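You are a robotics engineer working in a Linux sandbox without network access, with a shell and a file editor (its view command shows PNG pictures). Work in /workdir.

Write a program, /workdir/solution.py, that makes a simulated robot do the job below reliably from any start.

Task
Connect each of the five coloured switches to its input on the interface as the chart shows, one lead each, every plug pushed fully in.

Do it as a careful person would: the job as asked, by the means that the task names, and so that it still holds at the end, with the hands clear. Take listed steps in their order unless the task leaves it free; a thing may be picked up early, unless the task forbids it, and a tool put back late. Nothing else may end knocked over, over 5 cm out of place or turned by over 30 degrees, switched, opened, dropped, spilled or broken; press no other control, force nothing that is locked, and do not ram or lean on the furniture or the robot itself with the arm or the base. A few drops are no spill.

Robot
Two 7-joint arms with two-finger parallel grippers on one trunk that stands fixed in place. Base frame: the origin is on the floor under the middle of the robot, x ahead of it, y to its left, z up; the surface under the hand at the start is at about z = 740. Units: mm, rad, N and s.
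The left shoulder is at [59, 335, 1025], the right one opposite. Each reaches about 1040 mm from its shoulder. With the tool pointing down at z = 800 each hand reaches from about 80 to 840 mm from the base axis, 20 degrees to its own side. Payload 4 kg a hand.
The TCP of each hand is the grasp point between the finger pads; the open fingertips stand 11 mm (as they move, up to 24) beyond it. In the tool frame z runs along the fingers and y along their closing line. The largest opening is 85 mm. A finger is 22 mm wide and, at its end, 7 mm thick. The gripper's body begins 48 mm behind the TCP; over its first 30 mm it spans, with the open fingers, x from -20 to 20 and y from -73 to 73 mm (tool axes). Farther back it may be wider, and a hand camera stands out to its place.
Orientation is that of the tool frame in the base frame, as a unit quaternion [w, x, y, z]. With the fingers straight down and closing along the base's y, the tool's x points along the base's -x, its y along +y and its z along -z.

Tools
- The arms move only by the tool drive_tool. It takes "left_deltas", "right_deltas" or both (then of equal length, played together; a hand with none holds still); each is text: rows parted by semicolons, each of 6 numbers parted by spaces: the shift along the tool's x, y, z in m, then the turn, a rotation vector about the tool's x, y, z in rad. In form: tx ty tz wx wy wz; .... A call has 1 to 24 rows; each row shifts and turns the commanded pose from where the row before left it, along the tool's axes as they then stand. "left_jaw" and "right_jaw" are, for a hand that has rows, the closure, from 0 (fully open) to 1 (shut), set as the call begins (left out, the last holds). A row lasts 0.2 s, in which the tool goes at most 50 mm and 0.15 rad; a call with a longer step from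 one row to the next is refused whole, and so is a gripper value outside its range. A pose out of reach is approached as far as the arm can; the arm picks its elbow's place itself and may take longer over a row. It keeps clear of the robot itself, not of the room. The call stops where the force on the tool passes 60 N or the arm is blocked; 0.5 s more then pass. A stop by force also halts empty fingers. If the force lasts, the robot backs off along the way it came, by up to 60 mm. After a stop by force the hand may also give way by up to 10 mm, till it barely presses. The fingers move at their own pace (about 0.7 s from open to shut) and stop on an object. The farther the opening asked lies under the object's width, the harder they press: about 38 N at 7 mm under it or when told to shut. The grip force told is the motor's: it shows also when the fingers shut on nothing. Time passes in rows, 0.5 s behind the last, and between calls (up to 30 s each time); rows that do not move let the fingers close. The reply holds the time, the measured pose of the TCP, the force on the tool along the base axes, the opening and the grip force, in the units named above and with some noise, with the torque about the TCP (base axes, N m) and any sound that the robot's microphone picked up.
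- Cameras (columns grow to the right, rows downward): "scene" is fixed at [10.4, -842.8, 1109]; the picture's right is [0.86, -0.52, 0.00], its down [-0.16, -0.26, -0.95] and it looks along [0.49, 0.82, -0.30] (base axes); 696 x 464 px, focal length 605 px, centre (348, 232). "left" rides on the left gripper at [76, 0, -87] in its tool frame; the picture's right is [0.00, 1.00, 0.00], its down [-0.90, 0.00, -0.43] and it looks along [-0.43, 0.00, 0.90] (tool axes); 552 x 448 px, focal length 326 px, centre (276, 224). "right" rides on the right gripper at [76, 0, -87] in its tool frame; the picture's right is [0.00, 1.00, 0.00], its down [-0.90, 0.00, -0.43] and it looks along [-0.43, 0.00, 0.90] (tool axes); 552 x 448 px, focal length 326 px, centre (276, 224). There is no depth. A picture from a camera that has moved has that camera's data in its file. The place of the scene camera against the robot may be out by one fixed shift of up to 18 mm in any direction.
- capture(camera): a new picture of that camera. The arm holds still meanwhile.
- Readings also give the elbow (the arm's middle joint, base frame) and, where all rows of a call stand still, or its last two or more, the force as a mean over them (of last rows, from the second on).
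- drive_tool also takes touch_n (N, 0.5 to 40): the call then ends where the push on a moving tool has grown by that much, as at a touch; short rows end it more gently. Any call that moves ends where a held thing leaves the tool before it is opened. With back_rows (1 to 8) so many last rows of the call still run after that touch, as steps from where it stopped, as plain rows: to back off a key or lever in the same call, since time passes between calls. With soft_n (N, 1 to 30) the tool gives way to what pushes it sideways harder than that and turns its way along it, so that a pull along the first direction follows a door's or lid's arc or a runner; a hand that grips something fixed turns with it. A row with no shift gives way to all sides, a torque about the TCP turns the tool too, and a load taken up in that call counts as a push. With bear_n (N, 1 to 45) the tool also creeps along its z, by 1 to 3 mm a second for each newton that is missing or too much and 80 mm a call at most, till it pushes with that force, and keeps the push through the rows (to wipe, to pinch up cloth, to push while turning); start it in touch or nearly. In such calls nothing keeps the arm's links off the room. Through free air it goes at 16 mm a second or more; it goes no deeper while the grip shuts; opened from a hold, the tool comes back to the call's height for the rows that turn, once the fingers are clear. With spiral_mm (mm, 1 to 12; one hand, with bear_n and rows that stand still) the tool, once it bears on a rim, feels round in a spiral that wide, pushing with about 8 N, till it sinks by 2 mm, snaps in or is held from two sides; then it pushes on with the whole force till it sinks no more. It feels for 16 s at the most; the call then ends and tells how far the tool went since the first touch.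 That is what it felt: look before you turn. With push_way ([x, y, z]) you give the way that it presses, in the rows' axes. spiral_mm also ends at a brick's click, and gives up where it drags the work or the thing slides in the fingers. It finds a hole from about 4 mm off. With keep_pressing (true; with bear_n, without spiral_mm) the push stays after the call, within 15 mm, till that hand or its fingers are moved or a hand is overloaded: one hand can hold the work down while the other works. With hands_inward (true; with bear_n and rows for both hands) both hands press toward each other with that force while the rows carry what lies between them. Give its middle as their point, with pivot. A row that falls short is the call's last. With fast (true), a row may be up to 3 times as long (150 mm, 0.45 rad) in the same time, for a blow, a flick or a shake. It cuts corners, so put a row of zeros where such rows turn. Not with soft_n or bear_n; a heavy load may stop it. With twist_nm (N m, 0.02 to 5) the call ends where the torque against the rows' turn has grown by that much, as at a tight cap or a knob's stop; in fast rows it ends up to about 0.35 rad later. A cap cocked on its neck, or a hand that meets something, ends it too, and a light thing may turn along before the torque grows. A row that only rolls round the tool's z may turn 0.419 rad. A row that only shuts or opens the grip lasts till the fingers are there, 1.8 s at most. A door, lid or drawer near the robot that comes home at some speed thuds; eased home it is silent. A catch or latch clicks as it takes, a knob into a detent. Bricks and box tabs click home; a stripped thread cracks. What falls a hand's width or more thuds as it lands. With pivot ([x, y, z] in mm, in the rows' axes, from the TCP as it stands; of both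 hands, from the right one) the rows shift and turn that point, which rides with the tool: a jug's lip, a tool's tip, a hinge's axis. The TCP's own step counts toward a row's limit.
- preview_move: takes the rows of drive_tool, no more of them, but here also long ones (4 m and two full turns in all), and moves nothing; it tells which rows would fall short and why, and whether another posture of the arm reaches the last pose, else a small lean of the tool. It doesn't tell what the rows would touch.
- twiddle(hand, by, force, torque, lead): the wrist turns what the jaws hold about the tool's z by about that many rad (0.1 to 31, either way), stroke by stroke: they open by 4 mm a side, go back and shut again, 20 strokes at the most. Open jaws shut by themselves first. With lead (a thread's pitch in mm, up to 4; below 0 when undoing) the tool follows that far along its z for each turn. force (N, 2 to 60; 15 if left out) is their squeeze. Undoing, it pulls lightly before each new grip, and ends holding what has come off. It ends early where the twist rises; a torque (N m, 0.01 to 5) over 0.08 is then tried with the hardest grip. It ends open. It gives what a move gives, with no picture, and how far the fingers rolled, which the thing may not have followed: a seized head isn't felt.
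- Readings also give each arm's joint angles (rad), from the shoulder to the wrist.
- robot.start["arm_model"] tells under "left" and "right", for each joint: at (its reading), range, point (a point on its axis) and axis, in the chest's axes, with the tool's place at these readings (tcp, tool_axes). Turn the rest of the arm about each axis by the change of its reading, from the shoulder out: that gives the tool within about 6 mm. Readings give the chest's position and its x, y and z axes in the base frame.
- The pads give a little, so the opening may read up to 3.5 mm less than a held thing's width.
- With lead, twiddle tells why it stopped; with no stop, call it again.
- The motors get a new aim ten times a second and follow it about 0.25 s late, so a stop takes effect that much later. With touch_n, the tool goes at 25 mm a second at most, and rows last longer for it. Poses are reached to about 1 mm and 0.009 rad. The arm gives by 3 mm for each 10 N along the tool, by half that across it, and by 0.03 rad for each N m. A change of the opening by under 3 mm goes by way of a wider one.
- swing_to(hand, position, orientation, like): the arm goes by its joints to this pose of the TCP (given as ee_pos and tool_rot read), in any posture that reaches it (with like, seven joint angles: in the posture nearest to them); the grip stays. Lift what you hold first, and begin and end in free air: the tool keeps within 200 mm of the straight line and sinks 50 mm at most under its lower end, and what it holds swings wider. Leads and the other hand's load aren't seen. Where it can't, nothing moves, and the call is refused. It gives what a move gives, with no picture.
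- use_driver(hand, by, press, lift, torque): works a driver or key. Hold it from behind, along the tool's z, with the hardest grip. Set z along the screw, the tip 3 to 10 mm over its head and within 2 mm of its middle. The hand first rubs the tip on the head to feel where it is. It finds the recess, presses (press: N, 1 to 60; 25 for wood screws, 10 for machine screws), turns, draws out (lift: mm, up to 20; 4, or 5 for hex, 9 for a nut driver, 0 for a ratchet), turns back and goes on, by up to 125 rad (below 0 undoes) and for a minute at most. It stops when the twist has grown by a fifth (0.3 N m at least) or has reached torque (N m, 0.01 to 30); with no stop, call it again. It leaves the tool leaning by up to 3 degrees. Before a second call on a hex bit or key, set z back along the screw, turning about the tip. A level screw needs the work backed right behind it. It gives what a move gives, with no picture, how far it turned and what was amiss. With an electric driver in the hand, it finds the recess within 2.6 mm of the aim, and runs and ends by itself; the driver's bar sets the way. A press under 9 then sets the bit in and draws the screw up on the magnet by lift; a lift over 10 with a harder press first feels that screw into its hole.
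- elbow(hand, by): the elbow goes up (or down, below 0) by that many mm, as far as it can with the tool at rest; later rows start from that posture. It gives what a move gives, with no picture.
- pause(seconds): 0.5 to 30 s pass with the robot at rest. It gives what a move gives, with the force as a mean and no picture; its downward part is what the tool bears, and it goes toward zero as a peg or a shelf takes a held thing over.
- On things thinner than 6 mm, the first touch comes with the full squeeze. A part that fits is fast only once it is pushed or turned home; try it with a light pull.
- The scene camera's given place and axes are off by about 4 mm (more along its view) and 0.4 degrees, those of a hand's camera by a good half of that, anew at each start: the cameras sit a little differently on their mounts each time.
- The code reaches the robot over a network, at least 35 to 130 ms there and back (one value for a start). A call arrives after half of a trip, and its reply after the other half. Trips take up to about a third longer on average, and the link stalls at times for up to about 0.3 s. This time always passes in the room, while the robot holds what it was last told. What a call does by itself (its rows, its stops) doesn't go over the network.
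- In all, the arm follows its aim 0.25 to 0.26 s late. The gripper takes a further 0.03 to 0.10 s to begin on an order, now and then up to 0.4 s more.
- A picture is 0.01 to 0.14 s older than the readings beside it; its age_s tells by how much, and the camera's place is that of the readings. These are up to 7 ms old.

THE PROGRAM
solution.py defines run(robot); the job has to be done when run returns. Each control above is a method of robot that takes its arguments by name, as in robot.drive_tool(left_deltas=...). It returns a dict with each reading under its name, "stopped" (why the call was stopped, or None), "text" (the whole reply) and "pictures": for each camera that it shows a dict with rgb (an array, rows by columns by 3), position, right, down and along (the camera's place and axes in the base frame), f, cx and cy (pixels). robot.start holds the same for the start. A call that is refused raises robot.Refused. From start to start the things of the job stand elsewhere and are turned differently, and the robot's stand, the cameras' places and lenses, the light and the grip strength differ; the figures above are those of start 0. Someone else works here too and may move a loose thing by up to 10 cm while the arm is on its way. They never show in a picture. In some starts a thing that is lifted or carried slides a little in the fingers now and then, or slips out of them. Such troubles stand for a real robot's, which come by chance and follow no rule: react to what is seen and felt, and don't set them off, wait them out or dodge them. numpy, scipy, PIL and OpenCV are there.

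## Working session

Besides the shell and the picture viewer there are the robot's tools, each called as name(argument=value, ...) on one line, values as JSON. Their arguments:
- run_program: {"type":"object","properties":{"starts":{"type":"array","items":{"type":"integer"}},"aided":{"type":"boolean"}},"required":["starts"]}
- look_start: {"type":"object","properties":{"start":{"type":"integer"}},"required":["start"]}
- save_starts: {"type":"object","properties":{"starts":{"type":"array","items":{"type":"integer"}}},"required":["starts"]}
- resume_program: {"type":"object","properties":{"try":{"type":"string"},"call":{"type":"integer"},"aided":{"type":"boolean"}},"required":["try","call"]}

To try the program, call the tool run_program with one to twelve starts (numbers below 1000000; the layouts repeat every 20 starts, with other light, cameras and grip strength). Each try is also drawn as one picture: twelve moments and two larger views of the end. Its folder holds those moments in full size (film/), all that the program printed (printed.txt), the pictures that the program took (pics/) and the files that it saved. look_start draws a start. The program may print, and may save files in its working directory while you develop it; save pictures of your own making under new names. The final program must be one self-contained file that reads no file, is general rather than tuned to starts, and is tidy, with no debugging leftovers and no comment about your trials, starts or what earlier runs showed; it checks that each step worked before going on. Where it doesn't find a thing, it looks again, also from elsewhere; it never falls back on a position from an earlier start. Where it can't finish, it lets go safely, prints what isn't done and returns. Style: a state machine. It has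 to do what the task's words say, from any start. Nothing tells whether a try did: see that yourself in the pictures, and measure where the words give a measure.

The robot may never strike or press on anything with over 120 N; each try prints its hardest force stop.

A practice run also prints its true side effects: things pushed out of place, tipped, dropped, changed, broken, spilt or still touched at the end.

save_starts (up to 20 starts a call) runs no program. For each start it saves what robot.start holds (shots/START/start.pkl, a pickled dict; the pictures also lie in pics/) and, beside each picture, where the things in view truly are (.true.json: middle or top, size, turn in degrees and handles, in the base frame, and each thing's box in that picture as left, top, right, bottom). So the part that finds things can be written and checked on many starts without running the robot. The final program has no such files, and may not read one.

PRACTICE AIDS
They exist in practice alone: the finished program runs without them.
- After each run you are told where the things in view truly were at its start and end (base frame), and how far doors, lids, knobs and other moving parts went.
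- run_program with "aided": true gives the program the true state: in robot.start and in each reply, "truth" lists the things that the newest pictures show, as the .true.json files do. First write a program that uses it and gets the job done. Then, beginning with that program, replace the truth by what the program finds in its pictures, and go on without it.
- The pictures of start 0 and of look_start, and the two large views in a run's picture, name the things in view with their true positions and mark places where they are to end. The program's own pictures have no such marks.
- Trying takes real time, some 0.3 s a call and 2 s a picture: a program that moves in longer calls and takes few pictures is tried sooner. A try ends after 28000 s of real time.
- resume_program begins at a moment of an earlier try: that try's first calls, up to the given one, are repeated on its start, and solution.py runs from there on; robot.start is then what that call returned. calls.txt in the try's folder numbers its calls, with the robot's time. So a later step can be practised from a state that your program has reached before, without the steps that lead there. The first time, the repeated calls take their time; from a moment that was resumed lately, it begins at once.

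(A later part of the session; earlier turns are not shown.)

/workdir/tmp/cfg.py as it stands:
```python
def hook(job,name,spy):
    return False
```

```bash
cd /workdir; cat src/c_view.py src/d_sockets.py src/e_plugs.py
```

```text
# ---------------------------------------------------------------- pictures

class View:
    """A picture of a hand camera, with the camera's pose corrected by its mount error."""

    FINGERS_FROM_ROW = 250

    def __init__(self, picture, hand):
        self.hand = hand
        self.rgb = np.asarray(picture["rgb"], np.float32)
        self.grey = self.rgb.mean(2)
        self.focal, self.centre = picture["f"], np.array([picture["cx"], picture["cy"]]) - 0.5
        self.told_eye = np.array(picture["position"], float)
        axes = np.column_stack([picture[k] for k in ("right", "down", "along")])
        self.told_axes = Rotation.from_matrix(axes).as_matrix()

    def camera(self, error=None):
        error = self.hand.mount_error if error is None else error
        return (self.told_eye + self.told_axes @ error[:3],
                self.told_axes @ Rotation.from_rotvec(np.radians(error[3:])).as_matrix())

    @property
    def eye(self):
        return self.camera()[0]

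    def project(self, points, error=None):
        eye, axes = self.camera(error)
        local = (points - eye) @ axes
        return self.centre + self.focal * local[..., :2] / np.maximum(local[..., 2:], 1e-3)

    def ray(self, pixel):
        return unit(self.camera()[1] @ [*(np.asarray(pixel) - self.centre), self.focal])

    def shows(self, points, margin=3):
        u, v = np.moveaxis(self.project(points), -1, 0)
        return ((u > margin) & (u < self.grey.shape[1] - margin)
                & (v > margin) & (v < self.FINGERS_FROM_ROW))

    def sample(self, points, image=None):
        """Grey values (or those of another image of this view) where these points appear."""
        image = self.grey if image is None else image
        pixels = self.project(points).astype(np.float32).reshape(-1, 2)
        count = len(pixels)
        pixels = np.pad(pixels, ((0, -count % 1024), (0, 0))).reshape(-1, 1024, 2)
        values = cv2.remap(image, pixels, None, cv2.INTER_LINEAR, borderMode=cv2.BORDER_REPLICATE)
        return values.reshape(-1, *image.shape[2:])[:count].reshape(points.shape[:-1] + image.shape[2:])

    def level_grid(self, z, step=1.0):
        """A grid of points at height z that covers the free part of the picture."""
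        right, low = self.grey.shape[1], self.FINGERS_FROM_ROW
        rays = np.array([self.ray(p) for p in ((0, 0), (right, 0), (0, low), (right, low))])
        corners = self.eye + rays * ((z - self.eye[2]) / np.minimum(rays[:, 2], -0.5))[:, None]
        xs, ys = (np.arange(corners[:, k].min(), corners[:, k].max(), step) for k in (0, 1))
        return np.stack([*np.meshgrid(xs, ys, indexing="ij"), np.full((len(xs), len(ys)), z)], -1)


def disc(radius, inner=-1.0):
    """A filter kernel that averages over a disc or a ring."""
    span = np.arange(-int(radius), int(radius) + 1)
    reach = np.hypot(*np.meshgrid(span, span))
    mask = ((reach <= radius) & (reach > inner)).astype(np.float32)
    return mask / mask.sum()


def spread(radius, inner=-1.0):
    return (disc(radius, inner) > 0).astype(np.uint8)


def peaks(score, least, radius):
    """Grid indices of the local maxima above a level, the highest first."""
    found = np.argwhere((score >= cv2.dilate(score, spread(radius))) & (score > least))
    return [tuple(index) for index in found[np.argsort(-score[tuple(found.T)])]]


def colour_name(rgb):
    """The name of a colour, given relative to white."""
    hue, saturation, _ = cv2.cvtColor(np.float32([[rgb]]), cv2.COLOR_RGB2HSV)[0, 0]
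    if saturation < 0.25:
        return "white"
    return min(HUES, key=lambda name: abs(wrap(hue - HUES[name])))


def white_of(view):
    """The colour of white things in this view."""
    pixels = view.rgb[:view.FINGERS_FROM_ROW].reshape(-1, 3)
    least = pixels.min(1)
    return np.median(pixels[least >= np.percentile(least, 85)], 0)


def even_row(points, spacing, tolerance):
    """The five evenly spaced places in a line that most of the points agree with."""
    best, best_score = None, 0.0
    for a, b in itertools.combinations(points, 2):
        if spacing[0] < np.linalg.norm(b - a) / 4 < spacing[1]:
            row = np.linspace(a, b, 5)
            misses = np.linalg.norm(row[:, None] - np.array(points), axis=2).min(1)
            score = np.maximum(1 - (misses / tolerance) ** 2, 0).sum()
            if (misses < tolerance).sum() >= 4 and score > best_score:
                best, best_score = row, score
    return best


# ---------------------------------------------------------------- sockets and chart

def find_rings(view):
    """Middles of the coloured rings round the switches' sockets."""
    grid = view.level_grid(BANK_TOP)
    value = view.rgb.max(2)
    flat = np.log(view.sample(grid, value) + 8)
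    around = cv2.filter2D(flat, -1, disc(RING_RADIUS + 8, RING_RADIUS + 3))
    score = cv2.filter2D(flat, -1, disc(RING_RADIUS - 2, 4)) - around
    score[~view.shows(grid, 18) | (around > np.log(0.6 * white_of(view).max()))] = 0
    spokes = direction(np.arange(0, 360, 7.5))
    radii = np.arange(RING_RADIUS - 5, RING_RADIUS + 5, 0.25)
    found = []
    for index in peaks(score, 0.25, 12)[:12]:
        points = grid[index] + spokes[:, None] * radii[:, None]
        profile = view.sample(points, value)
        drop = profile[:, :-6] - profile[:, 6:]
        weight = np.maximum(drop - 0.5 * drop.max(1, keepdims=True), 1e-6)
        rim = spokes[:, :2] * ((weight * radii[3:-3]).sum(1) / weight.sum(1))[:, None]
        fit = least_squares(lambda c: np.linalg.norm(rim - c[:2], axis=1) - c[2],
                            [0, 0, RING_RADIUS], loss="cauchy", f_scale=0.3)
        if (np.mean(np.abs(fit.fun) < 0.7) > 0.65 and abs(fit.x[2] - RING_RADIUS) < 2
                and view.shows(points).mean() > 0.9):
            found.append(grid[index] + [*fit.x[:2], 0])
    return found


def ring_colour(view, ring):
    points = ring + 0.6 * RING_RADIUS * direction(np.arange(0, 360, 15))
    return colour_name(np.median(view.sample(points, view.rgb), 0) / white_of(view))


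def find_dots(view):
    """Middles of small dark holes in a clean, bright surface at the interface's height."""
    grid = view.level_grid(INTERFACE_TOP, 0.5)
    flat = view.sample(grid)
    around = cv2.erode(flat, spread(13, 9))
    score = 1 - cv2.filter2D(flat, -1, disc(3)) / (around + 1)
    score[~view.shows(grid, 10) | (around < 0.5 * white_of(view).mean())] = 0
    found = []
    for i, j in peaks(score, 0.12, 8)[:20]:
        patch = np.s_[max(i - 8, 0):i + 9, max(j - 8, 0):j + 9]
        weight = np.maximum(around[i, j] - flat[patch], 0)[..., None]
        found.append((grid[patch] * weight).sum((0, 1)) / weight.sum())
    return found


def survey_sockets(views):
    """Both rows of sockets, found together with the mount errors of the hand cameras.

    Returns the switches' sockets by colour and the interface's by number.
    """
    rings = [(view, p) for view in views for p in find_rings(view)]
    bank = even_row([p for _, p in rings], (60, 120), 9)
    if bank is None:
        raise Trouble("the switches' sockets were not found")
    dots = [(view, p) for view in views for p in find_dots(view)
            if np.linalg.norm(bank - p, axis=1).min() > 30]
    inputs = even_row([p for _, p in dots], (28, 55), 8)
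    if inputs is None:
        raise Trouble("the interface's sockets were not found")
    rough = np.vstack([bank, inputs])
    seen = [(view, np.linalg.norm(rough - p, axis=1).argmin(), view.project(p))
            for view, p in rings + dots if np.linalg.norm(rough - p, axis=1).min() < 14]
    hands = list({view.hand.name: view.hand for view in views}.values())

    def rows(x):
        return np.vstack([np.linspace(r[[0, 1, 4]], r[[2, 3, 4]], 5) for r in x[:10].reshape(2, 5)])

    def misfit(x):
        places, errors = rows(x), x[10:].reshape(-1, 6)
        return np.concatenate([(view.project(places[k], errors[hands.index(view.hand)]) - pixel) / 0.3
                               for view, k, pixel in seen] + [(errors / MOUNT_SPREAD).ravel()])

    x = np.concatenate([(*row[0, :2], *row[4]) for row in (bank, inputs)] + [np.zeros(6 * len(hands))])
    x = least_squares(misfit, x, loss="soft_l1").x
    fit = least_squares(misfit, x, loss="cauchy", f_scale=2.0)
    if np.median(np.abs(fit.fun)) > 2:
        raise Trouble("the views of the sockets do not agree")
    for hand, error in zip(hands, fit.x[10:].reshape(-1, 6)):
        hand.mount_error = error
    bank, inputs = rows(fit.x).reshape(2, 5, 3)

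    votes = [[ring_colour(view, bank[k]) for view, at, _ in seen if at == k] or [None] for k in range(5)]
    colours = [max(names, key=names.count) for names in votes]
    if set(colours) != set(COLOURS):
        raise Trouble("the switches' colours were not made out")

    # The inputs count from the left, read with the label's dark title strip at the top.
    strip = np.linspace(inputs[0], inputs[4], 40)
    top = 20 * unit(np.cross(UP, inputs[4] - inputs[0]))
    if sum(np.median(v.sample(strip + top)) - np.median(v.sample(strip - top))
           for v in views if v.shows(strip + top).all() and v.shows(strip - top).all()) > 0:
        inputs = inputs[::-1]
    return dict(zip(colours, bank)), dict(enumerate(inputs, 1))


def distance_from(sockets, size, points):
    """How far these places are from the box that has this row of sockets."""
    before, behind, half = size
    row = np.array(sorted(sockets.values(), key=lambda socket: socket[1]))
    left = unit(row[4] - row[0])
    ahead, aside = (points - row[2]) @ np.cross(left, UP), (points - row[2]) @ left
    return np.hypot(ahead - np.clip(ahead, -before, behind), aside - np.clip(aside, -half, half))


def find_discs(view, hue):
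    """Middles and areas of the round patches of one hue."""
    hsv = cv2.cvtColor(view.rgb / white_of(view), cv2.COLOR_RGB2HSV)
    mask = (np.abs(wrap(hsv[..., 0] - hue)) < 24) & (hsv[..., 1] > 0.4) & (hsv[..., 2] > 0.2)
    mask = cv2.morphologyEx(mask.astype(np.uint8), cv2.MORPH_OPEN, spread(3))
    _, _, stats, middles = cv2.connectedComponentsWithStats(mask)
    return [(*middle, area) for (_, _, wide, high, area), middle in zip(stats[1:], middles[1:])
            if 120 < area < 3000 and area > 0.6 * wide * high and 0.5 < wide / high < 2]


def outline_strength(view, middle, area):
    """How clearly a thin, dark, round line of about that area runs near that pixel."""
    paper = cv2.morphologyEx(view.grey, cv2.MORPH_CLOSE, spread(3))
    ink = cv2.dilate(1 - view.grey / (paper + 1), spread(1))
    shifts, sizes = np.arange(-6, 7), np.sqrt(area / np.pi) * np.arange(0.85, 1.35, 0.08)
    rings = np.array(list(itertools.product(shifts, shifts, sizes, sizes)))[:, None]
    pixels = middle + rings[..., :2] + rings[..., 2:] * direction(np.arange(0, 360, 15))[:, :2]
    along = cv2.remap(ink, pixels.astype(np.float32), None, cv2.INTER_LINEAR)
    return np.percentile(along, 15, axis=1).max()


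def read_chart(view):
    """The input for each colour. The chart has a row with a disc for each, input 1 at the top."""
    for four in itertools.product(*(find_discs(view, hue) for hue in HUES.values())):
        names, discs = zip(*sorted(zip(HUES, four), key=lambda d: -view.ray(d[1][:2])[2]))
        discs, choices = np.array(discs), []
        if discs[:, 2].max() > 2.5 * discs[:, 2].min():
            continue
        for white in range(5):
            rows = np.delete(np.arange(5), white)
            column = np.vander(np.arange(5), 3) @ np.polyfit(rows, discs, 2)
            steps = np.diff(column[:, :2], axis=0)
            size = np.linalg.norm(steps.mean(0))
            if (np.abs(steps - steps.mean(0)).max() < 0.25 * size
                    and np.abs(column[rows, :2] - discs[:, :2]).max() < 0.1 * size):
                choices.append((outline_strength(view, column[white, :2], discs[:, 2].mean()), white))
        if choices and max(choices)[0] > 0.12:
            white = max(choices)[1]
            return {name: k for k, name in enumerate((*names[:white], "white", *names[white:]), 1)}
    return None


# ---------------------------------------------------------------- plugs

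def outline_contrast(view, faces, axes, blur, length):
    """How much darker the picture is just inside than just outside a plug's outline.

    One row for each plug, one column for each stretch of the outline. With less than the
    barrel's whole `length` in sight, its sides, its face and the pin count.
    """
    sight = unit(view.eye - faces)
    across = unit(np.cross(axes, sight))
    facing = np.sign((sight * axes).sum(1, keepdims=True))
    frames = np.stack([axes, across, facing * np.cross(axes, across)], 1)
    steps, stretches = np.linspace(0, 1, 8), []
    for hand in (1, -1):
        stretches.append([((-1 - t * (length - 2), hand * BARREL_RADIUS, 0), (0, hand, 0)) for t in steps])

    def rim(along, angles, outward):
        return [((along, BARREL_RADIUS * np.sin(a), outward * BARREL_RADIUS * np.cos(a)), (outward, 0, 0))
                for a in np.radians([*angles, *np.negative(angles)])]

    stretches.append(rim(0, (25, 34, 43, 54), 1))
    if length == BARREL_LENGTH:
        stretches.append(rim(-length, (46, 50, 54, 58), -1))
        stretches.append([((-length - RELIEF_LENGTH * t, hand * np.interp(t, (0, 1), RELIEF_RADII), 0),
                           (0, hand, 0)) for t in (0.3, 0.5, 0.7, 0.9) for hand in (1, -1)])
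    else:
        stretches.append([((PIN_LENGTH * t, hand * PIN_RADIUS, 0), (0, hand, 0))
                          for t in (0.35, 0.5, 0.65, 0.8) for hand in (1, -1)])
    places, normals = np.moveaxis(np.array(stretches), 2, 0)
    inside, outside = (view.sample(faces[:, None] + (places + step * normals).reshape(-1, 3) @ frames)
                       for step in (-blur, blur))
    contrast = (outside - inside) / (np.maximum(outside, inside) + 20)
    contrast = contrast.reshape(len(faces), -1, 8)
    if length != BARREL_LENGTH:         # the shiny pin may be brighter or darker than its ground
        contrast[:, 3] = 2.5 * np.minimum(np.abs(contrast[:, 3]), 0.25)
    return contrast.mean(2)


def fit_plug(guess, views, across, shifts, tilts, length=BARREL_LENGTH):
    """The plug near a guess whose outline best fits the views, and how distinct it is in each.

    It may shift along its axis, along `across` and square to both, and tilt the last two ways.
    """
    across = unit(across - guess.axis * (across @ guess.axis))
    frame = np.array([guess.axis, across, np.cross(guess.axis, across)])
    spans = np.array([*shifts, *np.radians(tilts)])
    finest = max(np.linalg.norm(view.eye - guess.face) / view.focal for view in views) * 1.2

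    def plugs(x):
        axes = unit(guess.axis + x[:, 3:] @ frame[1:])
        return guess.face + x[:, :3] @ frame + (axes - guess.axis) * length / 2, axes

    best, chance = np.zeros((1, 5)), np.random.default_rng(0)
    for scale in 0.65 ** np.arange(9):
        trials = best + scale * spans * chance.uniform(-1, 1, (400, 5))
        blur = max(finest, 2.5 * scale)
        scores = sum(outline_contrast(view, *plugs(trials), blur, length).sum(1) for view in views)
        scores -= 0.01 * ((trials / (spans + 1e-9)) ** 2).sum(1)
        best = trials[np.argsort(-scores)[:5]].mean(0, keepdims=True)
    faces, axes = plugs(best)
    contrast = [outline_contrast(view, faces, axes, max(1.5, 1.4 * finest), length)[0] for view in views]
    return Plug(faces[0], axes[0]), [(c.mean() + c[:3].min()) / 2 for c in contrast]


def fit_lying_plug(guess, views):
    """As fit_plug, for a plug on the table, whose cable may hold its back end up."""
    starts = [Plug(guess.face, direction(heading(guess.axis), -droop)) for droop in range(0, 31, 6)]
    return max((fit_plug(start, views, UP, (4, 2.5, 4), (1.5, 6)) for start in starts),
               key=lambda fit: sum(fit[1]) + 0.2 * fit[0].axis[2])


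def plug_shape(ahead, aside):
    """The half width of a plug and the start of its cable, and the window in which that counts."""
    ahead = ahead - BARREL_LENGTH / 2
    behind = [0, 0.01, BARREL_LENGTH, BARREL_LENGTH + 0.01, BARREL_LENGTH + RELIEF_LENGTH, 40]
    radius = np.interp(-ahead, behind, [-1, BARREL_RADIUS, BARREL_RADIUS, *RELIEF_RADII, CABLE_RADIUS])
    is_pin = (ahead > 0) & (ahead < PIN_LENGTH + 2) & (aside < 3)
    window = (ahead > -50) & (ahead < 24) & (aside < np.where(abs(ahead + 13) < 18, 11, 6))
    return radius, window & ~is_pin


def cable_shape(ahead, aside):
    """The same for a straight piece of cable with room for the fingers round it."""
    return CABLE_RADIUS, (abs(ahead) < 13) & (aside < 20)


class TableMap:
    """What one view shows of the table top, as if seen from straight above."""

    STEP = 1.5

    def __init__(self, view):
        self.view = view
        self.grid = view.level_grid(TABLE_TOP + BARREL_RADIUS, self.STEP)
        flat = view.sample(self.grid)
        ground = cv2.morphologyEx(flat, cv2.MORPH_CLOSE, spread(8))
        self.brightness = np.where(view.shows(self.grid), ground / white_of(view).mean(), 0)
        self.dark = np.float32(np.where(self.brightness > 0.2, 1 - flat / (ground + 1), 0))

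    def at(self, layer, points, beyond=0.0):
        cells = (points[..., :2] - self.grid[0, 0, :2]) / self.STEP
        return map_coordinates(np.float32(layer), np.moveaxis(cells, -1, 0), order=1, cval=beyond)

    def likeness(self, shape, yaw):
        """How well the dark parts round each place agree with a shape that points that way."""
        span = np.arange(-27, 28) * self.STEP
        places = np.stack(np.meshgrid(span, span, indexing="ij"), -1)
        aside = np.abs(places @ direction(yaw + 90)[:2])
        radius, window = shape(places @ direction(yaw)[:2], aside)
        pattern = cv2.GaussianBlur(np.clip((radius - aside) / self.STEP + 0.5, 0, 1), (0, 0), 0.6)
        pattern = (pattern - pattern[window].mean()) / pattern[window].std()
        match, mean, square = (
            cv2.filter2D(layer, -1, np.float32(kernel * window / window.sum()))
            for layer, kernel in ((self.dark, pattern), (self.dark, 1), (self.dark ** 2, 1)))
        return match / np.sqrt(np.maximum(square - mean ** 2, 0) + 0.005)

    def matches(self, shape, least):
        """The places on the bright table that look like a shape, each with its direction."""
        yaws = np.arange(0, 360, 7.5)
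        likeness = np.array([self.likeness(shape, yaw) for yaw in yaws])
        return [(self.grid[i, j], direction(yaws[likeness[:, i, j].argmax()]))
                for i, j in peaks(likeness.max(0), least, 6)
                if self.at(self.brightness, self.grid[i, j] + 16 * direction(yaws)).mean() > 0.33]

    def plugs(self):
        """The plugs that lie in full view."""
        guesses = [Plug(middle + axis * BARREL_LENGTH / 2, axis)
                   for middle, axis in self.matches(plug_shape, 0.6)]
        fits = [fit_plug(guess, [self.view], UP, (3, 0, 2), (0, 8)) for guess in guesses
                if self.view.shows(guess.face + np.outer([10, -45], guess.axis), 6).all()]
        return [plug for plug, contrast in fits if contrast[0] > SURE_CONTRAST]

    def cables(self):
        """Pieces of cable that lie alone, each as the two plugs that could lie in its place."""
        around = 18 * direction(np.arange(0, 360, 15))
        return [Plug(middle, way * axis) for middle, axis in self.matches(cable_shape, 0.7)
                if self.at(self.brightness, middle + around).min() > 0.45 for way in (1, -1)]

    def clearance(self, points):
        """How far these places are from anything but bare table."""
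        bare = np.uint8((self.brightness > 0.45) & (self.dark < 0.17))
        return self.STEP * self.at(cv2.distanceTransform(bare, cv2.DIST_L2, 5), points)

    def clutter(self, plug):
        """How much lies where the fingers would close on a plug."""
        ahead, aside = np.meshgrid(np.arange(-12, 15, 2), [-19, -16, -13, -10, 10, 13, 16, 19])
        points = plug.face + ahead[..., None] * plug.axis + aside[..., None] * np.cross(UP, plug.axis)
        return np.mean(self.at(self.dark, points) > 0.3)

    def was_without(self, plug):
        """Whether this view shows the place of a plug, and no barrel there."""
        points = middle_of(plug) + np.array(list(itertools.product((-9, -4, 0, 4, 9), (-3, 0, 3)))) @ [
            plug.axis, np.cross(UP, plug.axis)]
        return self.at(self.brightness, points).min() > 0.3 and self.at(self.dark, points).mean() < 0.25


def cable_across(view, socket):
    """A cable that passes over a socket or close by, as its normal and its offset that way."""
    offsets = np.arange(4.5, 9.1, 0.5)[:, None, None] * direction(np.arange(0, 360, 6))
    rgb = view.sample(socket + offsets, view.rgb) / white_of(view)
    value, chroma = rgb.max(-1), np.ptp(rgb, axis=-1)
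    shade = chroma if np.median(chroma / value) > 0.25 else value
    cable = offsets[shade < 0.62 * np.percentile(shade, 75)][:, :2]
    if len(cable) < 15:
        return None
    normal = np.linalg.eigh(np.cov(cable.T))[1][:, 0]
    offset = cable.mean(0) @ normal
    return (np.array([*normal, 0]), offset) if abs(offset) < 8 else None


def shows_gap(view, socket):
    """Whether the surface shows where the near edge of a seated plug's barrel should hide it."""
    toward, white = heading(view.eye - socket), white_of(view)
    under = view.sample(socket + 3.2 * direction(toward + np.arange(-40, 41, 20)), view.rgb) / white
    around = view.sample(socket + 9.5 * direction(toward + np.arange(-100, 101, 10)), view.rgb) / white
    surface = around[np.argsort(around.max(1) + np.ptp(around, axis=1))[-5]]
    distinct = surface.max() > 0.6 or np.ptp(surface) > 0.15
    return distinct and np.linalg.norm(np.median(under, 0) - surface) < 0.28 * np.linalg.norm(surface)


def middle_of(plug):
    return plug.face - plug.axis * BARREL_LENGTH / 2


def to_base(plug, pos, rot):
    return Plug(pos + rot @ plug.face, rot @ plug.axis)


def to_tool(plug, pos, rot):
    """A held plug in the tool's frame; the fingers centre it between them."""
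    flat = np.array([1.0, 0.0, 1.0])
    return Plug(flat * ((plug.face - pos) @ rot), unit(flat * (plug.axis @ rot)))
```

```bash
cd /workdir; cat src/z_dev.py src/z_final.py; cat tmp/s3.py tmp/ed.py; ls runs | tail -20; nproc; cp tmp/cfg0.py tmp/cfg.py; ./build.sh z_dev.py; wc -l solution.py
```

```text
# ======== development harness ========
import pickle, time, os, sys
import glob as _glob
RESUME = None
#CFG
np.set_printoptions(precision=1, suppress=True, linewidth=170)
LOG = open('log.txt', 'w')
def log(*a):
    print(*a, file=LOG, flush=True)

class Spy:
    def __init__(s, robot):
        s.r = robot; s.start = robot.start; s.Refused = robot.Refused; s.n = RESUME[1] if RESUME else 0; s.truth = {}
    def __getattr__(s, name):
        def call(**k):
            out = getattr(s.r, name)(**k); s.n += 1
            if name == 'capture':
                pickle.dump((k['camera'], out['pictures'][k['camera']], out.get('truth')), open(f'v{s.n:04d}.pkl', 'wb'))
                log(f'  [{s.n}] capture', k['camera'])
            elif 'clock' in out:
                h = 'left' if 'left_deltas' in k or k.get('hand') == 'left' else 'right'
                extra = [l for l in out['text'].split('\n') if 'heard' in l or 'since' in l or 'left the' in l]
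                if 'spiral_mm' in k:
                    j = s.job; w, x, y, z = out[h + '_tool_rot']
                    log('  push face-socket', to_base(j.held, np.array(out[h + '_ee_pos']), Rotation.from_quat([x, y, z, w]).as_matrix()).face - j.socket(j.colour, j.end), 'snap' in out['text'], [l[-19:] for l in extra if 'since' in l])
                elif 'bear_n' in k:
                    j = s.job; e = min(itertools.product(COLOURS, ENDS), key=lambda e: np.linalg.norm((j.socket(*e) - out[h + '_ee_pos'])[:2]))
                    log('  press', *e, h, np.array(out[h + '_ee_pos']) - j.socket(*e) - (BARREL_BACK + FINGER_REACH - 0.7 * (out[h + '_finger_gap'] - PRESS_GAP)) * UP, 'g', out[h + '_finger_gap'], 'F', out[h + '_wrist_force'][2])
                log(f'  [{s.n}] t{out["clock"]:.0f} {h[0]}', np.array(out[h + '_ee_pos']), 'F', np.array(out[h + '_wrist_force']),
                    'gap', out[h + '_finger_gap'], round(out[h + '_grasp_force']), 'q', np.array(out[h + '_joint angles']),
                    {a: b for a, b in k.items() if a.endswith('_n')} or '', (out['stopped'] or '')[:110], extra or '')
            return out
        return call

def _state(self):
    d = dict(self.__dict__); d.pop('robot', None); return d
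Job.__getstate__ = Hand.__getstate__ = _state
_fit, _fl = fit_plug, fit_lying_plug
def fit_plug(guess, views, across, shifts, tilts, length=BARREL_LENGTH):
    p, c = _fit(guess, views, across, shifts, tilts, length)
    if length != BARREL_LENGTH: logfit(guess, p, c)
    return p, c
def fit_lying_plug(guess, views):
    p, c = _fl(guess, views); logfit(guess, p, c); return p, c
def logfit(guess, p, c):
        log('  fit', p.face, 'yaw', round(heading(p.axis)), 'rise', round(np.degrees(np.arcsin(p.axis[2])), 1), 'moved', p.face - guess.face, 'turned', round(np.degrees(np.arccos(min(1, p.axis @ guess.axis))), 1), 'c', [round(float(x), 2) for x in c])

_ca = cable_across
def cable_across(view, socket):
    w = _ca(view, socket); log('  cable', w); return w

class _U(pickle.Unpickler):
    def find_class(s, m, n):
        return globals()[n] if n in ('Job', 'Hand', 'View', 'TableMap', 'Plug', 'Readings') else super().find_class(m, n)

def run(robot):
    import types
    me = types.ModuleType('devsol'); sys.modules['devsol'] = me
    for c in (Job, Hand, View, TableMap, Plug, Readings):
        c.__module__ = 'devsol'; setattr(me, c.__name__, c)
    spy = Spy(robot); t0 = time.time()
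    if RESUME:
        job, first = _U(open(f'/workdir/runs/{RESUME[0]}/s{RESUME[1]:04d}.pkl', 'rb')).load()
        job.robot = spy
        for k, v in Job(spy).__dict__.items(): job.__dict__.setdefault(k, v)
        for h in job.hands: h.robot = spy
        job.lowest = job.lowest or dict.fromkeys(ENDS, 1.5)
        if len(RESUME) > 2: first = RESUME[2]
    else:
        job, first = Job(spy), 'survey'
    def traced(name):
        f = getattr(job, name)
        def g():
            saved = {k: job.__dict__.pop(k) for k in STATES if k in job.__dict__}
            pickle.dump((job, name), open(f's{spy.n:04d}.pkl', 'wb')); job.__dict__.update(saved)
            log(f'== {name} @{spy.n} real {time.time() - t0:.0f}', job.colour, job.colour and job.end, 'held', job.held and (job.held.face, round(np.degrees(np.arctan2(job.held.axis[0], job.held.axis[2])), 1)), 'spot', job.spot)
            spy.job = job
            if hook(job, name, spy) or time.time() - t0 > 3900 or job.patience < 30: return None
            try:
                return f()
            except Exception as e:
                log('  !!', repr(e)); raise
        g.__name__ = name
        return g
    for name in STATES:
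        if hasattr(job, name): setattr(job, name, traced(name))
    spy.job = job
    exp(job, spy) if 'exp' in globals() else job.run(getattr(job, first))
    job.report()
    print('seated', len(job.seated), 'calls', spy.n, 'real', round(time.time() - t0))

STATES = 'survey read_plan choose_lead pick lay_out hand_over measure insert find_other_end finish recover feel unplug inspect clear_socket seat put_down draw_out fetch'.split()


def run(robot):
    job = Job(robot)
    job.run(job.survey)
    job.report()
# s3.py run : compact one line per plug
import sys,re,glob
for d in sorted(glob.glob(f'/workdir/runs/{sys.argv[1]}*')):
    print('##',d[14:],end='')
    for l in open(d+'/log.txt'):
        w=l.split()
        if l.startswith('=='):
            if w[1] in('choose_lead','find_other_end','recover','inspect','feel','unplug','put_down'): print(('\n' if w[1] in('choose_lead','find_other_end','inspect') else ' ')+w[1][:6].upper()+w[2],end='')
            elif w[1]=='pick': print(f' {w[5]}/{w[6][:2]}{w[2]}',end='')
            elif w[1] in('hand_over','insert'): print(f' {w[1][:4]}{w[2]}',end='')
        elif '!!' in l: print(' !!'+l.strip()[11:70],end='')
        elif w and w[0]=='fit': m=re.search(r'moved \[(.*?)\] turned (\S+) c \[(.*)\]',l); print(f" t{float(m[2]):.0f}c{min(map(float,m[3].split(','))):.2f}".replace('c0','c'),end='')
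        elif w and w[0]=='cable' and w[1]!='None': print(' CABLE%.1f'%float(re.search(r'float64\((.*?)\)',l)[1]),end='')
        elif w and w[0]=='push': m=re.search(r'\[(.*?)\] (\w+) .*?(-?[\d.]+)\]\'',l); print(' push[%s]%s%s'%(' '.join(m[1].split()),'' if m[2]=='True' else 'NOSNAP',m[3]) if m else ' push?'+l.strip()[16:],end='')
        elif w and w[0]=='press': m=re.search(r'(-?[\d.]+) *\] g (\S+)',l); print(f' H{m[1]}g{m[2]}',end='')
        elif re.search('heard: (pop|thud)|left the|force on the tool passed|blocked',l): print(' <%s %s>'%(w[0],re.search('heard: [a-z, ]*|left the|force on the tool passed[^(]*|blocked',l)[0]),end='')
    print()
def sub(p,*pairs):
    s=open(p).read()
    for a,b in pairs:
        assert s.count(a)==1,(p,a,s.count(a))
        s=s.replace(a,b)
    open(p,'w').write(s)
def between(p,a,b,new):
    s=open(p).read(); assert s.count(a)==1,(a,s.count(a)); i=s.index(a); j=s.index(b,i+1) if b else len(s)
    open(p,'w').write(s[:i]+new+s[j:])
026_start64
027_start13
027_start19
027_start4
027_start8
027_start9
028_start19
028_start5
028_start8
028_start9
029_start103
029_start105
030_start100
030_start101
030_start102
030_start104
030_start106
030_start107
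030_start108
030_start109
2
1481 solution.py
```

run_program(starts=[110,111,112,113,114,115,116,117])

```text
start 110: the program ran to its end; ended at 778 s after 453 calls; force stops 0; side effects: none; picture: runs/031_start110/film.png
truly, at the start (base frame, mm): jack lead middle [453.0, 407.0, 742.0]; jack plug middle [346.0, 459.0, 746.0], turned 64.0 degrees; jack plug middle [335.0, 420.0, 746.0], turned 38.0 degrees; jack lead middle [531.0, 284.0, 742.0]; jack plug middle [429.0, 345.0, 746.0], turned 59.0 degrees; jack plug middle [414.0, 307.0, 746.0], turned 34.0 degrees; jack lead middle [480.0, 220.0, 755.0]; jack plug middle [364.0, 228.0, 746.0], turned 98.0 degrees; jack plug middle [372.0, 188.0, 746.0], turned 84.0 degrees; jack lead middle [447.0, -254.0, 742.0]; jack plug middle [337.0, -206.0, 746.0], turned 88.0 degrees; jack plug middle [348.0, -245.0, 746.0], turned 84.0 degrees; jack lead middle [395.0, -385.0, 742.0]; jack plug middle [279.0, -360.0, 746.0], turned 77.0 degrees; jack plug middle [277.0, -400.0, 746.0], turned 52.0 degrees; red access switch middle [542.0, 150.0, 780.0], slid to -0.0 (shut 0.0, open 3.0)
truly, at the end (base frame, mm): jack lead middle [428.0, -3.0, 791.0]; jack plug middle [458.0, -20.0, 775.0], turned -127.0 degrees; jack plug middle [364.0, 60.0, 784.0], turned 179.0 degrees; jack lead middle [414.0, -90.0, 791.0]; jack plug middle [458.0, -105.0, 775.0], turned -15.0 degrees; jack plug middle [364.0, 20.0, 785.0], turned 180.0 degrees; jack lead middle [371.0, -136.0, 783.0]; jack plug middle [458.0, -190.0, 774.0], turned -63.0 degrees; jack plug middle [364.0, -20.0, 785.0], turned 179.0 degrees; jack lead middle [457.0, -1.0, 795.0]; jack plug middle [364.0, -60.0, 785.0], turned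 -178.0 degrees; jack plug middle [458.0, 65.0, 775.0], turned -15.0 degrees; jack lead middle [435.0, 19.0, 810.0]; jack plug middle [364.0, -100.0, 785.0], turned -178.0 degrees; jack plug middle [458.0, 150.0, 775.0], turned 135.0 degrees; red access switch middle [542.0, 150.0, 780.0], slid to -0.0 (shut 0.0, open 3.0)
truly, parts that move: red access switch slides from 0 (shut) to 3 (open) mm: -0 at the start, -0 to -0 on the way, -0 at the end; blue access switch slides from 0 (shut) to 3 (open) mm: -0 at the start, -0 to -0 on the way, -0 at the end; green access switch slides from 0 (shut) to 3 (open) mm: -0 at the start, -0 to -0 on the way, -0 at the end; yellow access switch slides from 0 (shut) to 3 (open) mm: -0 at the start, -0 to -0 on the way, -0 at the end; white access switch slides from 0 (shut) to 3 (open) mm: -0 at the start, -0 to -0 on the way, -0 at the end
chart: {'green': 1, 'blue': 2, 'white': 3, 'yellow': 4, 'red': 5}
all five switches are connected
seated 10 calls 453 real 1538

start 111: the program ran to its end; ended at 803 s after 455 calls; force stops 0; side effects: none; picture: runs/031_start111/film.png
truly, at the start (base frame, mm): jack lead middle [490.0, 519.0, 742.0]; jack plug middle [372.0, 500.0, 746.0], turned 98.0 degrees; jack plug middle [385.0, 463.0, 746.0], turned 73.0 degrees; jack lead middle [497.0, 398.0, 742.0]; jack plug middle [379.0, 415.0, 746.0], turned 81.0 degrees; jack plug middle [380.0, 375.0, 746.0], turned 56.0 degrees; jack lead middle [475.0, 275.0, 742.0]; jack plug middle [365.0, 281.0, 746.0], turned 69.0 degrees; jack plug middle [358.0, 242.0, 746.0], turned 57.0 degrees; jack lead middle [576.0, -272.0, 743.0]; jack plug middle [469.0, -215.0, 746.0], turned 65.0 degrees; jack plug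 middle [460.0, -255.0, 746.0], turned -109.0 degrees; jack lead middle [536.0, -340.0, 743.0]; jack plug middle [423.0, -379.0, 746.0], turned 118.0 degrees; jack plug middle [442.0, -413.0, 746.0], turned 119.0 degrees; white access switch middle [592.0, -140.0, 780.0], slid to -0.0 (shut 0.0, open 3.0)
truly, at the end (base frame, mm): jack lead middle [444.0, 91.0, 807.0]; jack plug middle [508.0, 30.0, 775.0], turned 168.0 degrees; jack plug middle [414.0, 110.0, 785.0], turned 177.0 degrees; jack lead middle [490.0, 4.0, 796.0]; jack plug middle [508.0, -55.0, 775.0], turned -129.0 degrees; jack plug middle [414.0, 70.0, 785.0], turned 180.0 degrees; jack lead middle [458.0, -65.0, 793.0]; jack plug middle [508.0, -140.0, 775.0], turned 154.0 degrees; jack plug middle [414.0, 30.0, 785.0], turned 176.0 degrees; jack lead middle [466.0, 36.0, 807.0]; jack plug middle [508.0, 115.0, 775.0], turned 136.0 degrees; jack plug middle [414.0, -10.0, 785.0], turned -175.0 degrees; jack lead middle [477.0, 67.0, 818.0]; jack plug middle [414.0, -50.0, 785.0], turned -179.0 degrees; jack plug middle [508.0, 200.0, 775.0], turned 171.0 degrees; white access switch middle [592.0, -140.0, 780.0], slid to -0.0 (shut 0.0, open 3.0)
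truly, parts that move: white access switch slides from 0 (shut) to 3 (open) mm: -0 at the start, -0 to -0 on the way, -0 at the end; green access switch slides from 0 (shut) to 3 (open) mm: -0 at the start, -0 to -0 on the way, -0 at the end; yellow access switch slides from 0 (shut) to 3 (open) mm: -0 at the start, -0 to -0 on the way, -0 at the end; red access switch slides from 0 (shut) to 3 (open) mm: -0 at the start, -0 to -0 on the way, -0 at the end; blue access switch slides from 0 (shut) to 3 (open) mm: -0 at the start, -0 to -0 on the way, -0 at the end
chart: {'green': 1, 'blue': 2, 'white': 3, 'yellow': 4, 'red': 5}
all five switches are connected
seated 10 calls 455 real 1498

start 112: the program ran to its end; ended at 814 s after 453 calls; force stops 0; side effects: none; picture: runs/031_start112/film.png
truly, at the start (base frame, mm): jack lead middle [530.0, 464.0, 742.0]; jack plug middle [413.0, 486.0, 746.0], turned 78.0 degrees; jack plug middle [413.0, 446.0, 746.0], turned 53.0 degrees; jack lead middle [483.0, 400.0, 742.0]; jack plug middle [364.0, 409.0, 746.0], turned -20.0 degrees; jack plug middle [369.0, 370.0, 746.0], turned 33.0 degrees; jack lead middle [568.0, 341.0, 742.0]; jack plug middle [446.0, 340.0, 746.0], turned -70.0 degrees; jack plug middle [458.0, 302.0, 746.0], turned 98.0 degrees; jack lead middle [514.0, -264.0, 742.0]; jack plug middle [402.0, -222.0, 746.0], turned 68.0 degrees; jack plug middle [395.0, -261.0, 746.0], turned 49.0 degrees; jack lead middle [401.0, -297.0, 742.0]; jack plug middle [280.0, -304.0, 746.0], turned 111.0 degrees; jack plug middle [303.0, -337.0, 746.0], turned 104.0 degrees; blue access switch middle [542.0, -55.0, 780.0], slid to -0.0 (shut 0.0, open 3.0)
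truly, at the end (base frame, mm): jack lead middle [428.0, 46.0, 789.0]; jack plug middle [458.0, 30.0, 775.0], turned -131.0 degrees; jack plug middle [364.0, 110.0, 784.0], turned -179.0 degrees; jack lead middle [419.0, -11.0, 793.0]; jack plug middle [458.0, -55.0, 774.0], turned -130.0 degrees; jack plug middle [364.0, 70.0, 785.0], turned -179.0 degrees; jack lead middle [381.0, -83.0, 802.0]; jack plug middle [364.0, 30.0, 785.0], turned -180.0 degrees; jack plug middle [458.0, -140.0, 775.0], turned 149.0 degrees; jack lead middle [427.0, 44.0, 801.0]; jack plug middle [364.0, -10.0, 785.0], turned -180.0 degrees; jack plug middle [458.0, 115.0, 775.0], turned 175.0 degrees; jack lead middle [407.0, 78.0, 808.0]; jack plug middle [458.0, 200.0, 774.0], turned -19.0 degrees; jack plug middle [364.0, -50.0, 785.0], turned 179.0 degrees; white access switch middle [542.0, -140.0, 780.0], slid to -0.0 (shut 0.0, open 3.0)
truly, parts that move: blue access switch slides from 0 (shut) to 3 (open) mm: -0 at the start, -0 to -0 on the way, -0 at the end; green access switch slides from 0 (shut) to 3 (open) mm: -0 at the start, -0 to -0 on the way, -0 at the end; yellow access switch slides from 0 (shut) to 3 (open) mm: -0 at the start, -0 to -0 on the way, -0 at the end; white access switch slides from 0 (shut) to 3 (open) mm: -0 at the start, -0 to -0 on the way, -0 at the end; red access switch slides from 0 (shut) to 3 (open) mm: -0 at the start, -0 to -0 on the way, -0 at the end
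chart: {'green': 1, 'blue': 2, 'white': 3, 'yellow': 4, 'red': 5}
all five switches are connected
seated 10 calls 453 real 1533

start 113: the program ran to its end; ended at 895 s after 490 calls; force stops 0; side effects: none; picture: runs/031_start113/film.png
truly, at the start (base frame, mm): jack lead middle [537.0, 512.0, 743.0]; jack plug middle [425.0, 470.0, 746.0], turned 106.0 degrees; jack plug middle [447.0, 435.0, 746.0], turned 173.0 degrees; jack lead middle [456.0, 429.0, 742.0]; jack plug middle [337.0, 418.0, 746.0], turned 97.0 degrees; jack plug middle [348.0, 379.0, 746.0], turned 80.0 degrees; jack lead middle [451.0, 294.0, 742.0]; jack plug middle [337.0, 316.0, 746.0], turned 75.0 degrees; jack plug middle [331.0, 277.0, 746.0], turned 60.0 degrees; jack lead middle [362.0, -155.0, 742.0]; jack plug middle [254.0, -104.0, 746.0], turned 89.0 degrees; jack plug middle [263.0, -143.0, 746.0], turned 85.0 degrees; jack lead middle [415.0, -348.0, 742.0]; jack plug middle [299.0, -376.0, 746.0], turned 103.0 degrees; jack plug middle [315.0, -413.0, 746.0], turned 78.0 degrees; blue access switch middle [542.0, -55.0, 780.0], slid to -0.0 (shut 0.0, open 3.0)
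truly, at the end (base frame, mm): jack lead middle [436.0, 50.0, 789.0]; jack plug middle [458.0, 30.0, 775.0], turned -134.0 degrees; jack plug middle [364.0, 110.0, 785.0], turned -179.0 degrees; jack lead middle [385.0, -42.0, 801.0]; jack plug middle [458.0, -55.0, 775.0], turned -4.0 degrees; jack plug middle [364.0, 70.0, 785.0], turned 168.0 degrees; jack lead middle [379.0, -85.0, 798.0]; jack plug middle [458.0, -140.0, 775.0], turned 4.0 degrees; jack plug middle [364.0, 30.0, 785.0], turned 169.0 degrees; jack lead middle [427.0, 46.0, 800.0]; jack plug middle [458.0, 115.0, 775.0], turned -48.0 degrees; jack plug middle [364.0, -10.0, 785.0], turned -180.0 degrees; jack lead middle [439.0, 65.0, 814.0]; jack plug middle [364.0, -50.0, 785.0], turned 173.0 degrees; jack plug middle [458.0, 200.0, 775.0], turned -175.0 degrees; white access switch middle [542.0, -140.0, 780.0], slid to -0.0 (shut 0.0, open 3.0)
truly, parts that move: blue access switch slides from 0 (shut) to 3 (open) mm: -0 at the start, -0 to -0 on the way, -0 at the end; green access switch slides from 0 (shut) to 3 (open) mm: -0 at the start, -0 to -0 on the way, -0 at the end; yellow access switch slides from 0 (shut) to 3 (open) mm: -0 at the start, -0 to -0 on the way, -0 at the end; white access switch slides from 0 (shut) to 3 (open) mm: -0 at the start, -0 to -0 on the way, -0 at the end; red access switch slides from 0 (shut) to 3 (open) mm: -0 at the start, -0 to -0 on the way, -0 at the end
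chart: {'green': 1, 'blue': 2, 'white': 3, 'yellow': 4, 'red': 5}
all five switches are connected
seated 10 calls 490 real 1741

start 114: the program ran to its end; ended at 803 s after 454 calls; force stops 0; side effects: none; picture: runs/031_start114/film.png
truly, at the start (base frame, mm): jack lead middle [437.0, 505.0, 742.0]; jack lead middle [507.0, 436.0, 742.0]; jack plug middle [390.0, 414.0, 746.0], turned 100.0 degrees; jack plug middle [404.0, 376.0, 746.0], turned 75.0 degrees; jack lead middle [490.0, 267.0, 742.0]; jack plug middle [399.0, 275.0, 746.0], turned 39.0 degrees; jack plug middle [377.0, 242.0, 746.0], turned 37.0 degrees; jack lead middle [433.0, -253.0, 742.0]; jack plug middle [321.0, -210.0, 746.0], turned 69.0 degrees; jack plug middle [314.0, -250.0, 746.0], turned 43.0 degrees; jack lead middle [591.0, -428.0, 742.0]; jack plug middle [488.0, -368.0, 746.0], turned 59.0 degrees; jack plug middle [474.0, -406.0, 746.0], turned 34.0 degrees; white access switch middle [592.0, -140.0, 780.0], slid to -0.0 (shut 0.0, open 3.0); blue access switch middle [592.0, -55.0, 780.0], slid to -0.0 (shut 0.0, open 3.0); green access switch middle [592.0, 30.0, 780.0], slid to -0.0 (shut 0.0, open 3.0)
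truly, at the end (base frame, mm): jack lead middle [441.0, 91.0, 806.0]; jack plug middle [508.0, 30.0, 774.0], turned -124.0 degrees; jack plug middle [414.0, 110.0, 785.0], turned -179.0 degrees; jack lead middle [481.0, 25.0, 801.0]; jack plug middle [508.0, -55.0, 775.0], turned -133.0 degrees; jack plug middle [414.0, 70.0, 785.0], turned 178.0 degrees; jack lead middle [485.0, -58.0, 799.0]; jack plug middle [508.0, -140.0, 775.0], turned 154.0 degrees; jack plug middle [414.0, 30.0, 785.0], turned 171.0 degrees; jack lead middle [439.0, 28.0, 811.0]; jack plug middle [414.0, -10.0, 785.0], turned 171.0 degrees; jack plug middle [508.0, 115.0, 774.0], turned 89.0 degrees; jack lead middle [447.0, 58.0, 819.0]; jack plug middle [414.0, -50.0, 785.0], turned -174.0 degrees; jack plug middle [508.0, 200.0, 775.0], turned 88.0 degrees; white access switch middle [592.0, -140.0, 780.0], slid to -0.0 (shut 0.0, open 3.0)
truly, parts that move: white access switch slides from 0 (shut) to 3 (open) mm: -0 at the start, -0 to -0 on the way, -0 at the end; blue access switch slides from 0 (shut) to 3 (open) mm: -0 at the start, -0 to -0 on the way, -0 at the end; green access switch slides from 0 (shut) to 3 (open) mm: -0 at the start, -0 to -0 on the way, -0 at the end; yellow access switch slides from 0 (shut) to 3 (open) mm: -0 at the start, -0 to -0 on the way, -0 at the end; red access switch slides from 0 (shut) to 3 (open) mm: -0 at the start, -0 to -0 on the way, -0 at the end
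chart: {'green': 1, 'blue': 2, 'white': 3, 'yellow': 4, 'red': 5}
all five switches are connected
seated 10 calls 454 real 1499

start 115: the program ran to its end; ended at 801 s after 464 calls; force stops 0; side effects: none; picture: runs/031_start115/film.png
truly, at the start (base frame, mm): jack lead middle [421.0, 390.0, 742.0]; jack plug middle [312.0, 439.0, 746.0], turned 65.0 degrees; jack plug middle [302.0, 400.0, 746.0], turned 40.0 degrees; jack lead middle [526.0, 258.0, 742.0]; jack plug middle [412.0, 293.0, 746.0], turned 72.0 degrees; jack plug middle [407.0, 253.0, 746.0], turned 20.0 degrees; jack lead middle [406.0, 247.0, 743.0]; jack plug middle [305.0, 304.0, 746.0], turned 59.0 degrees; jack plug middle [288.0, 267.0, 746.0], turned -17.0 degrees; jack lead middle [518.0, -290.0, 742.0]; jack plug middle [401.0, -267.0, 746.0], turned 78.0 degrees; jack plug middle [400.0, -307.0, 746.0], turned 53.0 degrees; jack lead middle [381.0, -368.0, 742.0]; jack plug middle [267.0, -334.0, 746.0], turned 73.0 degrees; jack plug middle [262.0, -374.0, 746.0], turned 47.0 degrees; white access switch middle [542.0, -190.0, 780.0], slid to -0.0 (shut 0.0, open 3.0)
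truly, at the end (base frame, mm): jack lead middle [429.0, -2.0, 792.0]; jack plug middle [458.0, -20.0, 775.0], turned -134.0 degrees; jack plug middle [364.0, 60.0, 785.0], turned 180.0 degrees; jack lead middle [407.0, -139.0, 789.0]; jack plug middle [458.0, -190.0, 774.0], turned -3.0 degrees; jack plug middle [364.0, -20.0, 785.0], turned 176.0 degrees; jack lead middle [417.0, -66.0, 795.0]; jack plug middle [458.0, -105.0, 775.0], turned -93.0 degrees; jack plug middle [364.0, 20.0, 785.0], turned 176.0 degrees; jack lead middle [411.0, -7.0, 807.0]; jack plug middle [458.0, 65.0, 775.0], turned -123.0 degrees; jack plug middle [364.0, -60.0, 785.0], turned 180.0 degrees; jack lead middle [434.0, 17.0, 812.0]; jack plug middle [364.0, -100.0, 785.0], turned 179.0 degrees; jack plug middle [458.0, 150.0, 775.0], turned 118.0 degrees; red access switch middle [542.0, 150.0, 780.0], slid to -0.0 (shut 0.0, open 3.0)
truly, parts that move: white access switch slides from 0 (shut) to 3 (open) mm: -0 at the start, -0 to -0 on the way, -0 at the end; green access switch slides from 0 (shut) to 3 (open) mm: -0 at the start, -0 to -0 on the way, -0 at the end; yellow access switch slides from 0 (shut) to 3 (open) mm: -0 at the start, -0 to -0 on the way, -0 at the end; blue access switch slides from 0 (shut) to 3 (open) mm: -0 at the start, -0 to -0 on the way, -0 at the end; red access switch slides from 0 (shut) to 3 (open) mm: -0 at the start, -0 to -0 on the way, -0 at the end
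chart: {'green': 1, 'blue': 2, 'white': 3, 'yellow': 4, 'red': 5}
all five switches are connected
seated 10 calls 464 real 1532

start 116: the program ran to its end; ended at 858 s after 457 calls; force stops 0; side effects: none; picture: runs/031_start116/film.png
truly, at the start (base frame, mm): jack lead middle [497.0, 365.0, 742.0]; jack plug middle [393.0, 423.0, 746.0], turned 60.0 degrees; jack plug middle [380.0, 386.0, 746.0], turned 35.0 degrees; jack lead middle [600.0, 274.0, 742.0]; jack plug middle [482.0, 295.0, 746.0], turned 81.0 degrees; jack plug middle [482.0, 255.0, 746.0], turned 54.0 degrees; jack lead middle [451.0, 275.0, 742.0]; jack plug middle [342.0, 226.0, 746.0], turned 113.0 degrees; jack plug middle [364.0, 192.0, 746.0], turned 88.0 degrees; jack lead middle [627.0, -405.0, 742.0]; jack plug middle [516.0, -360.0, 746.0], turned 67.0 degrees; jack plug middle [508.0, -399.0, 746.0], turned 42.0 degrees; jack lead middle [597.0, -491.0, 742.0]; jack plug middle [482.0, -458.0, 746.0], turned 73.0 degrees; jack plug middle [478.0, -497.0, 746.0], turned 48.0 degrees; white access switch middle [592.0, -240.0, 780.0], slid to -0.0 (shut 0.0, open 3.0)
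truly, at the end (base frame, mm): jack lead middle [465.0, -15.0, 788.0]; jack plug middle [508.0, -70.0, 775.0], turned -122.0 degrees; jack plug middle [414.0, 10.0, 785.0], turned 180.0 degrees; jack lead middle [453.0, -81.0, 799.0]; jack plug middle [414.0, -30.0, 785.0], turned -180.0 degrees; jack plug middle [508.0, -155.0, 775.0], turned 166.0 degrees; jack lead middle [484.0, -163.0, 800.0]; jack plug middle [508.0, -240.0, 775.0], turned -114.0 degrees; jack plug middle [414.0, -70.0, 785.0], turned 179.0 degrees; jack lead middle [454.0, -75.0, 806.0]; jack plug middle [414.0, -110.0, 785.0], turned 177.0 degrees; jack plug middle [508.0, 15.0, 775.0], turned 95.0 degrees; jack lead middle [438.0, -39.0, 816.0]; jack plug middle [414.0, -150.0, 785.0], turned 179.0 degrees; jack plug middle [508.0, 100.0, 775.0], turned 132.0 degrees; red access switch middle [592.0, 100.0, 780.0], slid to -0.0 (shut 0.0, open 3.0)
truly, parts that move: white access switch slides from 0 (shut) to 3 (open) mm: -0 at the start, -0 to -0 on the way, -0 at the end; yellow access switch slides from 0 (shut) to 3 (open) mm: -0 at the start, -0 to -0 on the way, -0 at the end; blue access switch slides from 0 (shut) to 3 (open) mm: -0 at the start, -0 to -0 on the way, -0 at the end; red access switch slides from 0 (shut) to 3 (open) mm: -0 at the start, -0 to -0 on the way, -0 at the end; green access switch slides from 0 (shut) to 3 (open) mm: -0 at the start, -0 to -0 on the way, -0 at the end
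chart: {'green': 1, 'blue': 2, 'white': 3, 'yellow': 4, 'red': 5}
all five switches are connected
seated 10 calls 457 real 1565

start 117: the program ran to its end; ended at 822 s after 458 calls; force stops 0; side effects: none; picture: runs/031_start117/film.png
truly, at the start (base frame, mm): jack lead middle [595.0, 237.0, 742.0]; jack plug middle [482.0, 276.0, 746.0], turned 70.0 degrees; jack plug middle [476.0, 236.0, 746.0], turned 45.0 degrees; jack lead middle [424.0, 139.0, 742.0]; jack plug middle [317.0, 147.0, 746.0], turned 61.0 degrees; jack plug middle [306.0, 108.0, 746.0], turned 57.0 degrees; jack lead middle [424.0, 61.0, 742.0]; jack plug middle [343.0, 51.0, 746.0], turned 43.0 degrees; jack plug middle [324.0, 16.0, 746.0], turned 37.0 degrees; jack lead middle [543.0, -382.0, 742.0]; jack plug middle [431.0, -335.0, 746.0], turned 74.0 degrees; jack plug middle [426.0, -375.0, 746.0], turned 68.0 degrees; jack lead middle [436.0, -399.0, 742.0]; jack plug middle [334.0, -350.0, 746.0], turned 101.0 degrees; jack plug middle [354.0, -384.0, 746.0], turned 83.0 degrees; blue access switch middle [592.0, -205.0, 780.0], slid to -0.0 (shut 0.0, open 3.0)
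truly, at the end (base frame, mm): jack lead middle [497.0, -73.0, 795.0]; jack plug middle [508.0, -120.0, 774.0], turned -144.0 degrees; jack plug middle [414.0, -40.0, 785.0], turned -175.0 degrees; jack lead middle [438.0, -237.0, 783.0]; jack plug middle [508.0, -290.0, 775.0], turned 15.0 degrees; jack plug middle [414.0, -120.0, 785.0], turned 175.0 degrees; jack lead middle [408.0, -178.0, 815.0]; jack plug middle [414.0, -80.0, 785.0], turned 179.0 degrees; jack plug middle [508.0, -205.0, 775.0], turned 172.0 degrees; jack lead middle [440.0, -90.0, 816.0]; jack plug middle [414.0, -200.0, 785.0], turned 167.0 degrees; jack plug middle [508.0, 50.0, 775.0], turned 158.0 degrees; jack lead middle [505.0, -108.0, 797.0]; jack plug middle [414.0, -160.0, 785.0], turned -168.0 degrees; jack plug middle [508.0, -35.0, 775.0], turned 170.0 degrees; red access switch middle [592.0, 50.0, 780.0], slid to -0.0 (shut 0.0, open 3.0)
truly, parts that move: blue access switch slides from 0 (shut) to 3 (open) mm: -0 at the start, -0 to -0 on the way, -0 at the end; yellow access switch slides from 0 (shut) to 3 (open) mm: -0 at the start, -0 to -0 on the way, -0 at the end; white access switch slides from 0 (shut) to 3 (open) mm: -0 at the start, -0 to -0 on the way, -0 at the end; red access switch slides from 0 (shut) to 3 (open) mm: -0 at the start, -0 to -0 on the way, -0 at the end; green access switch slides from 0 (shut) to 3 (open) mm: -0 at the start, -0 to -0 on the way, -0 at the end
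chart: {'green': 1, 'blue': 2, 'white': 3, 'yellow': 4, 'red': 5}
all five switches are connected
seated 10 calls 458 real 1620
```

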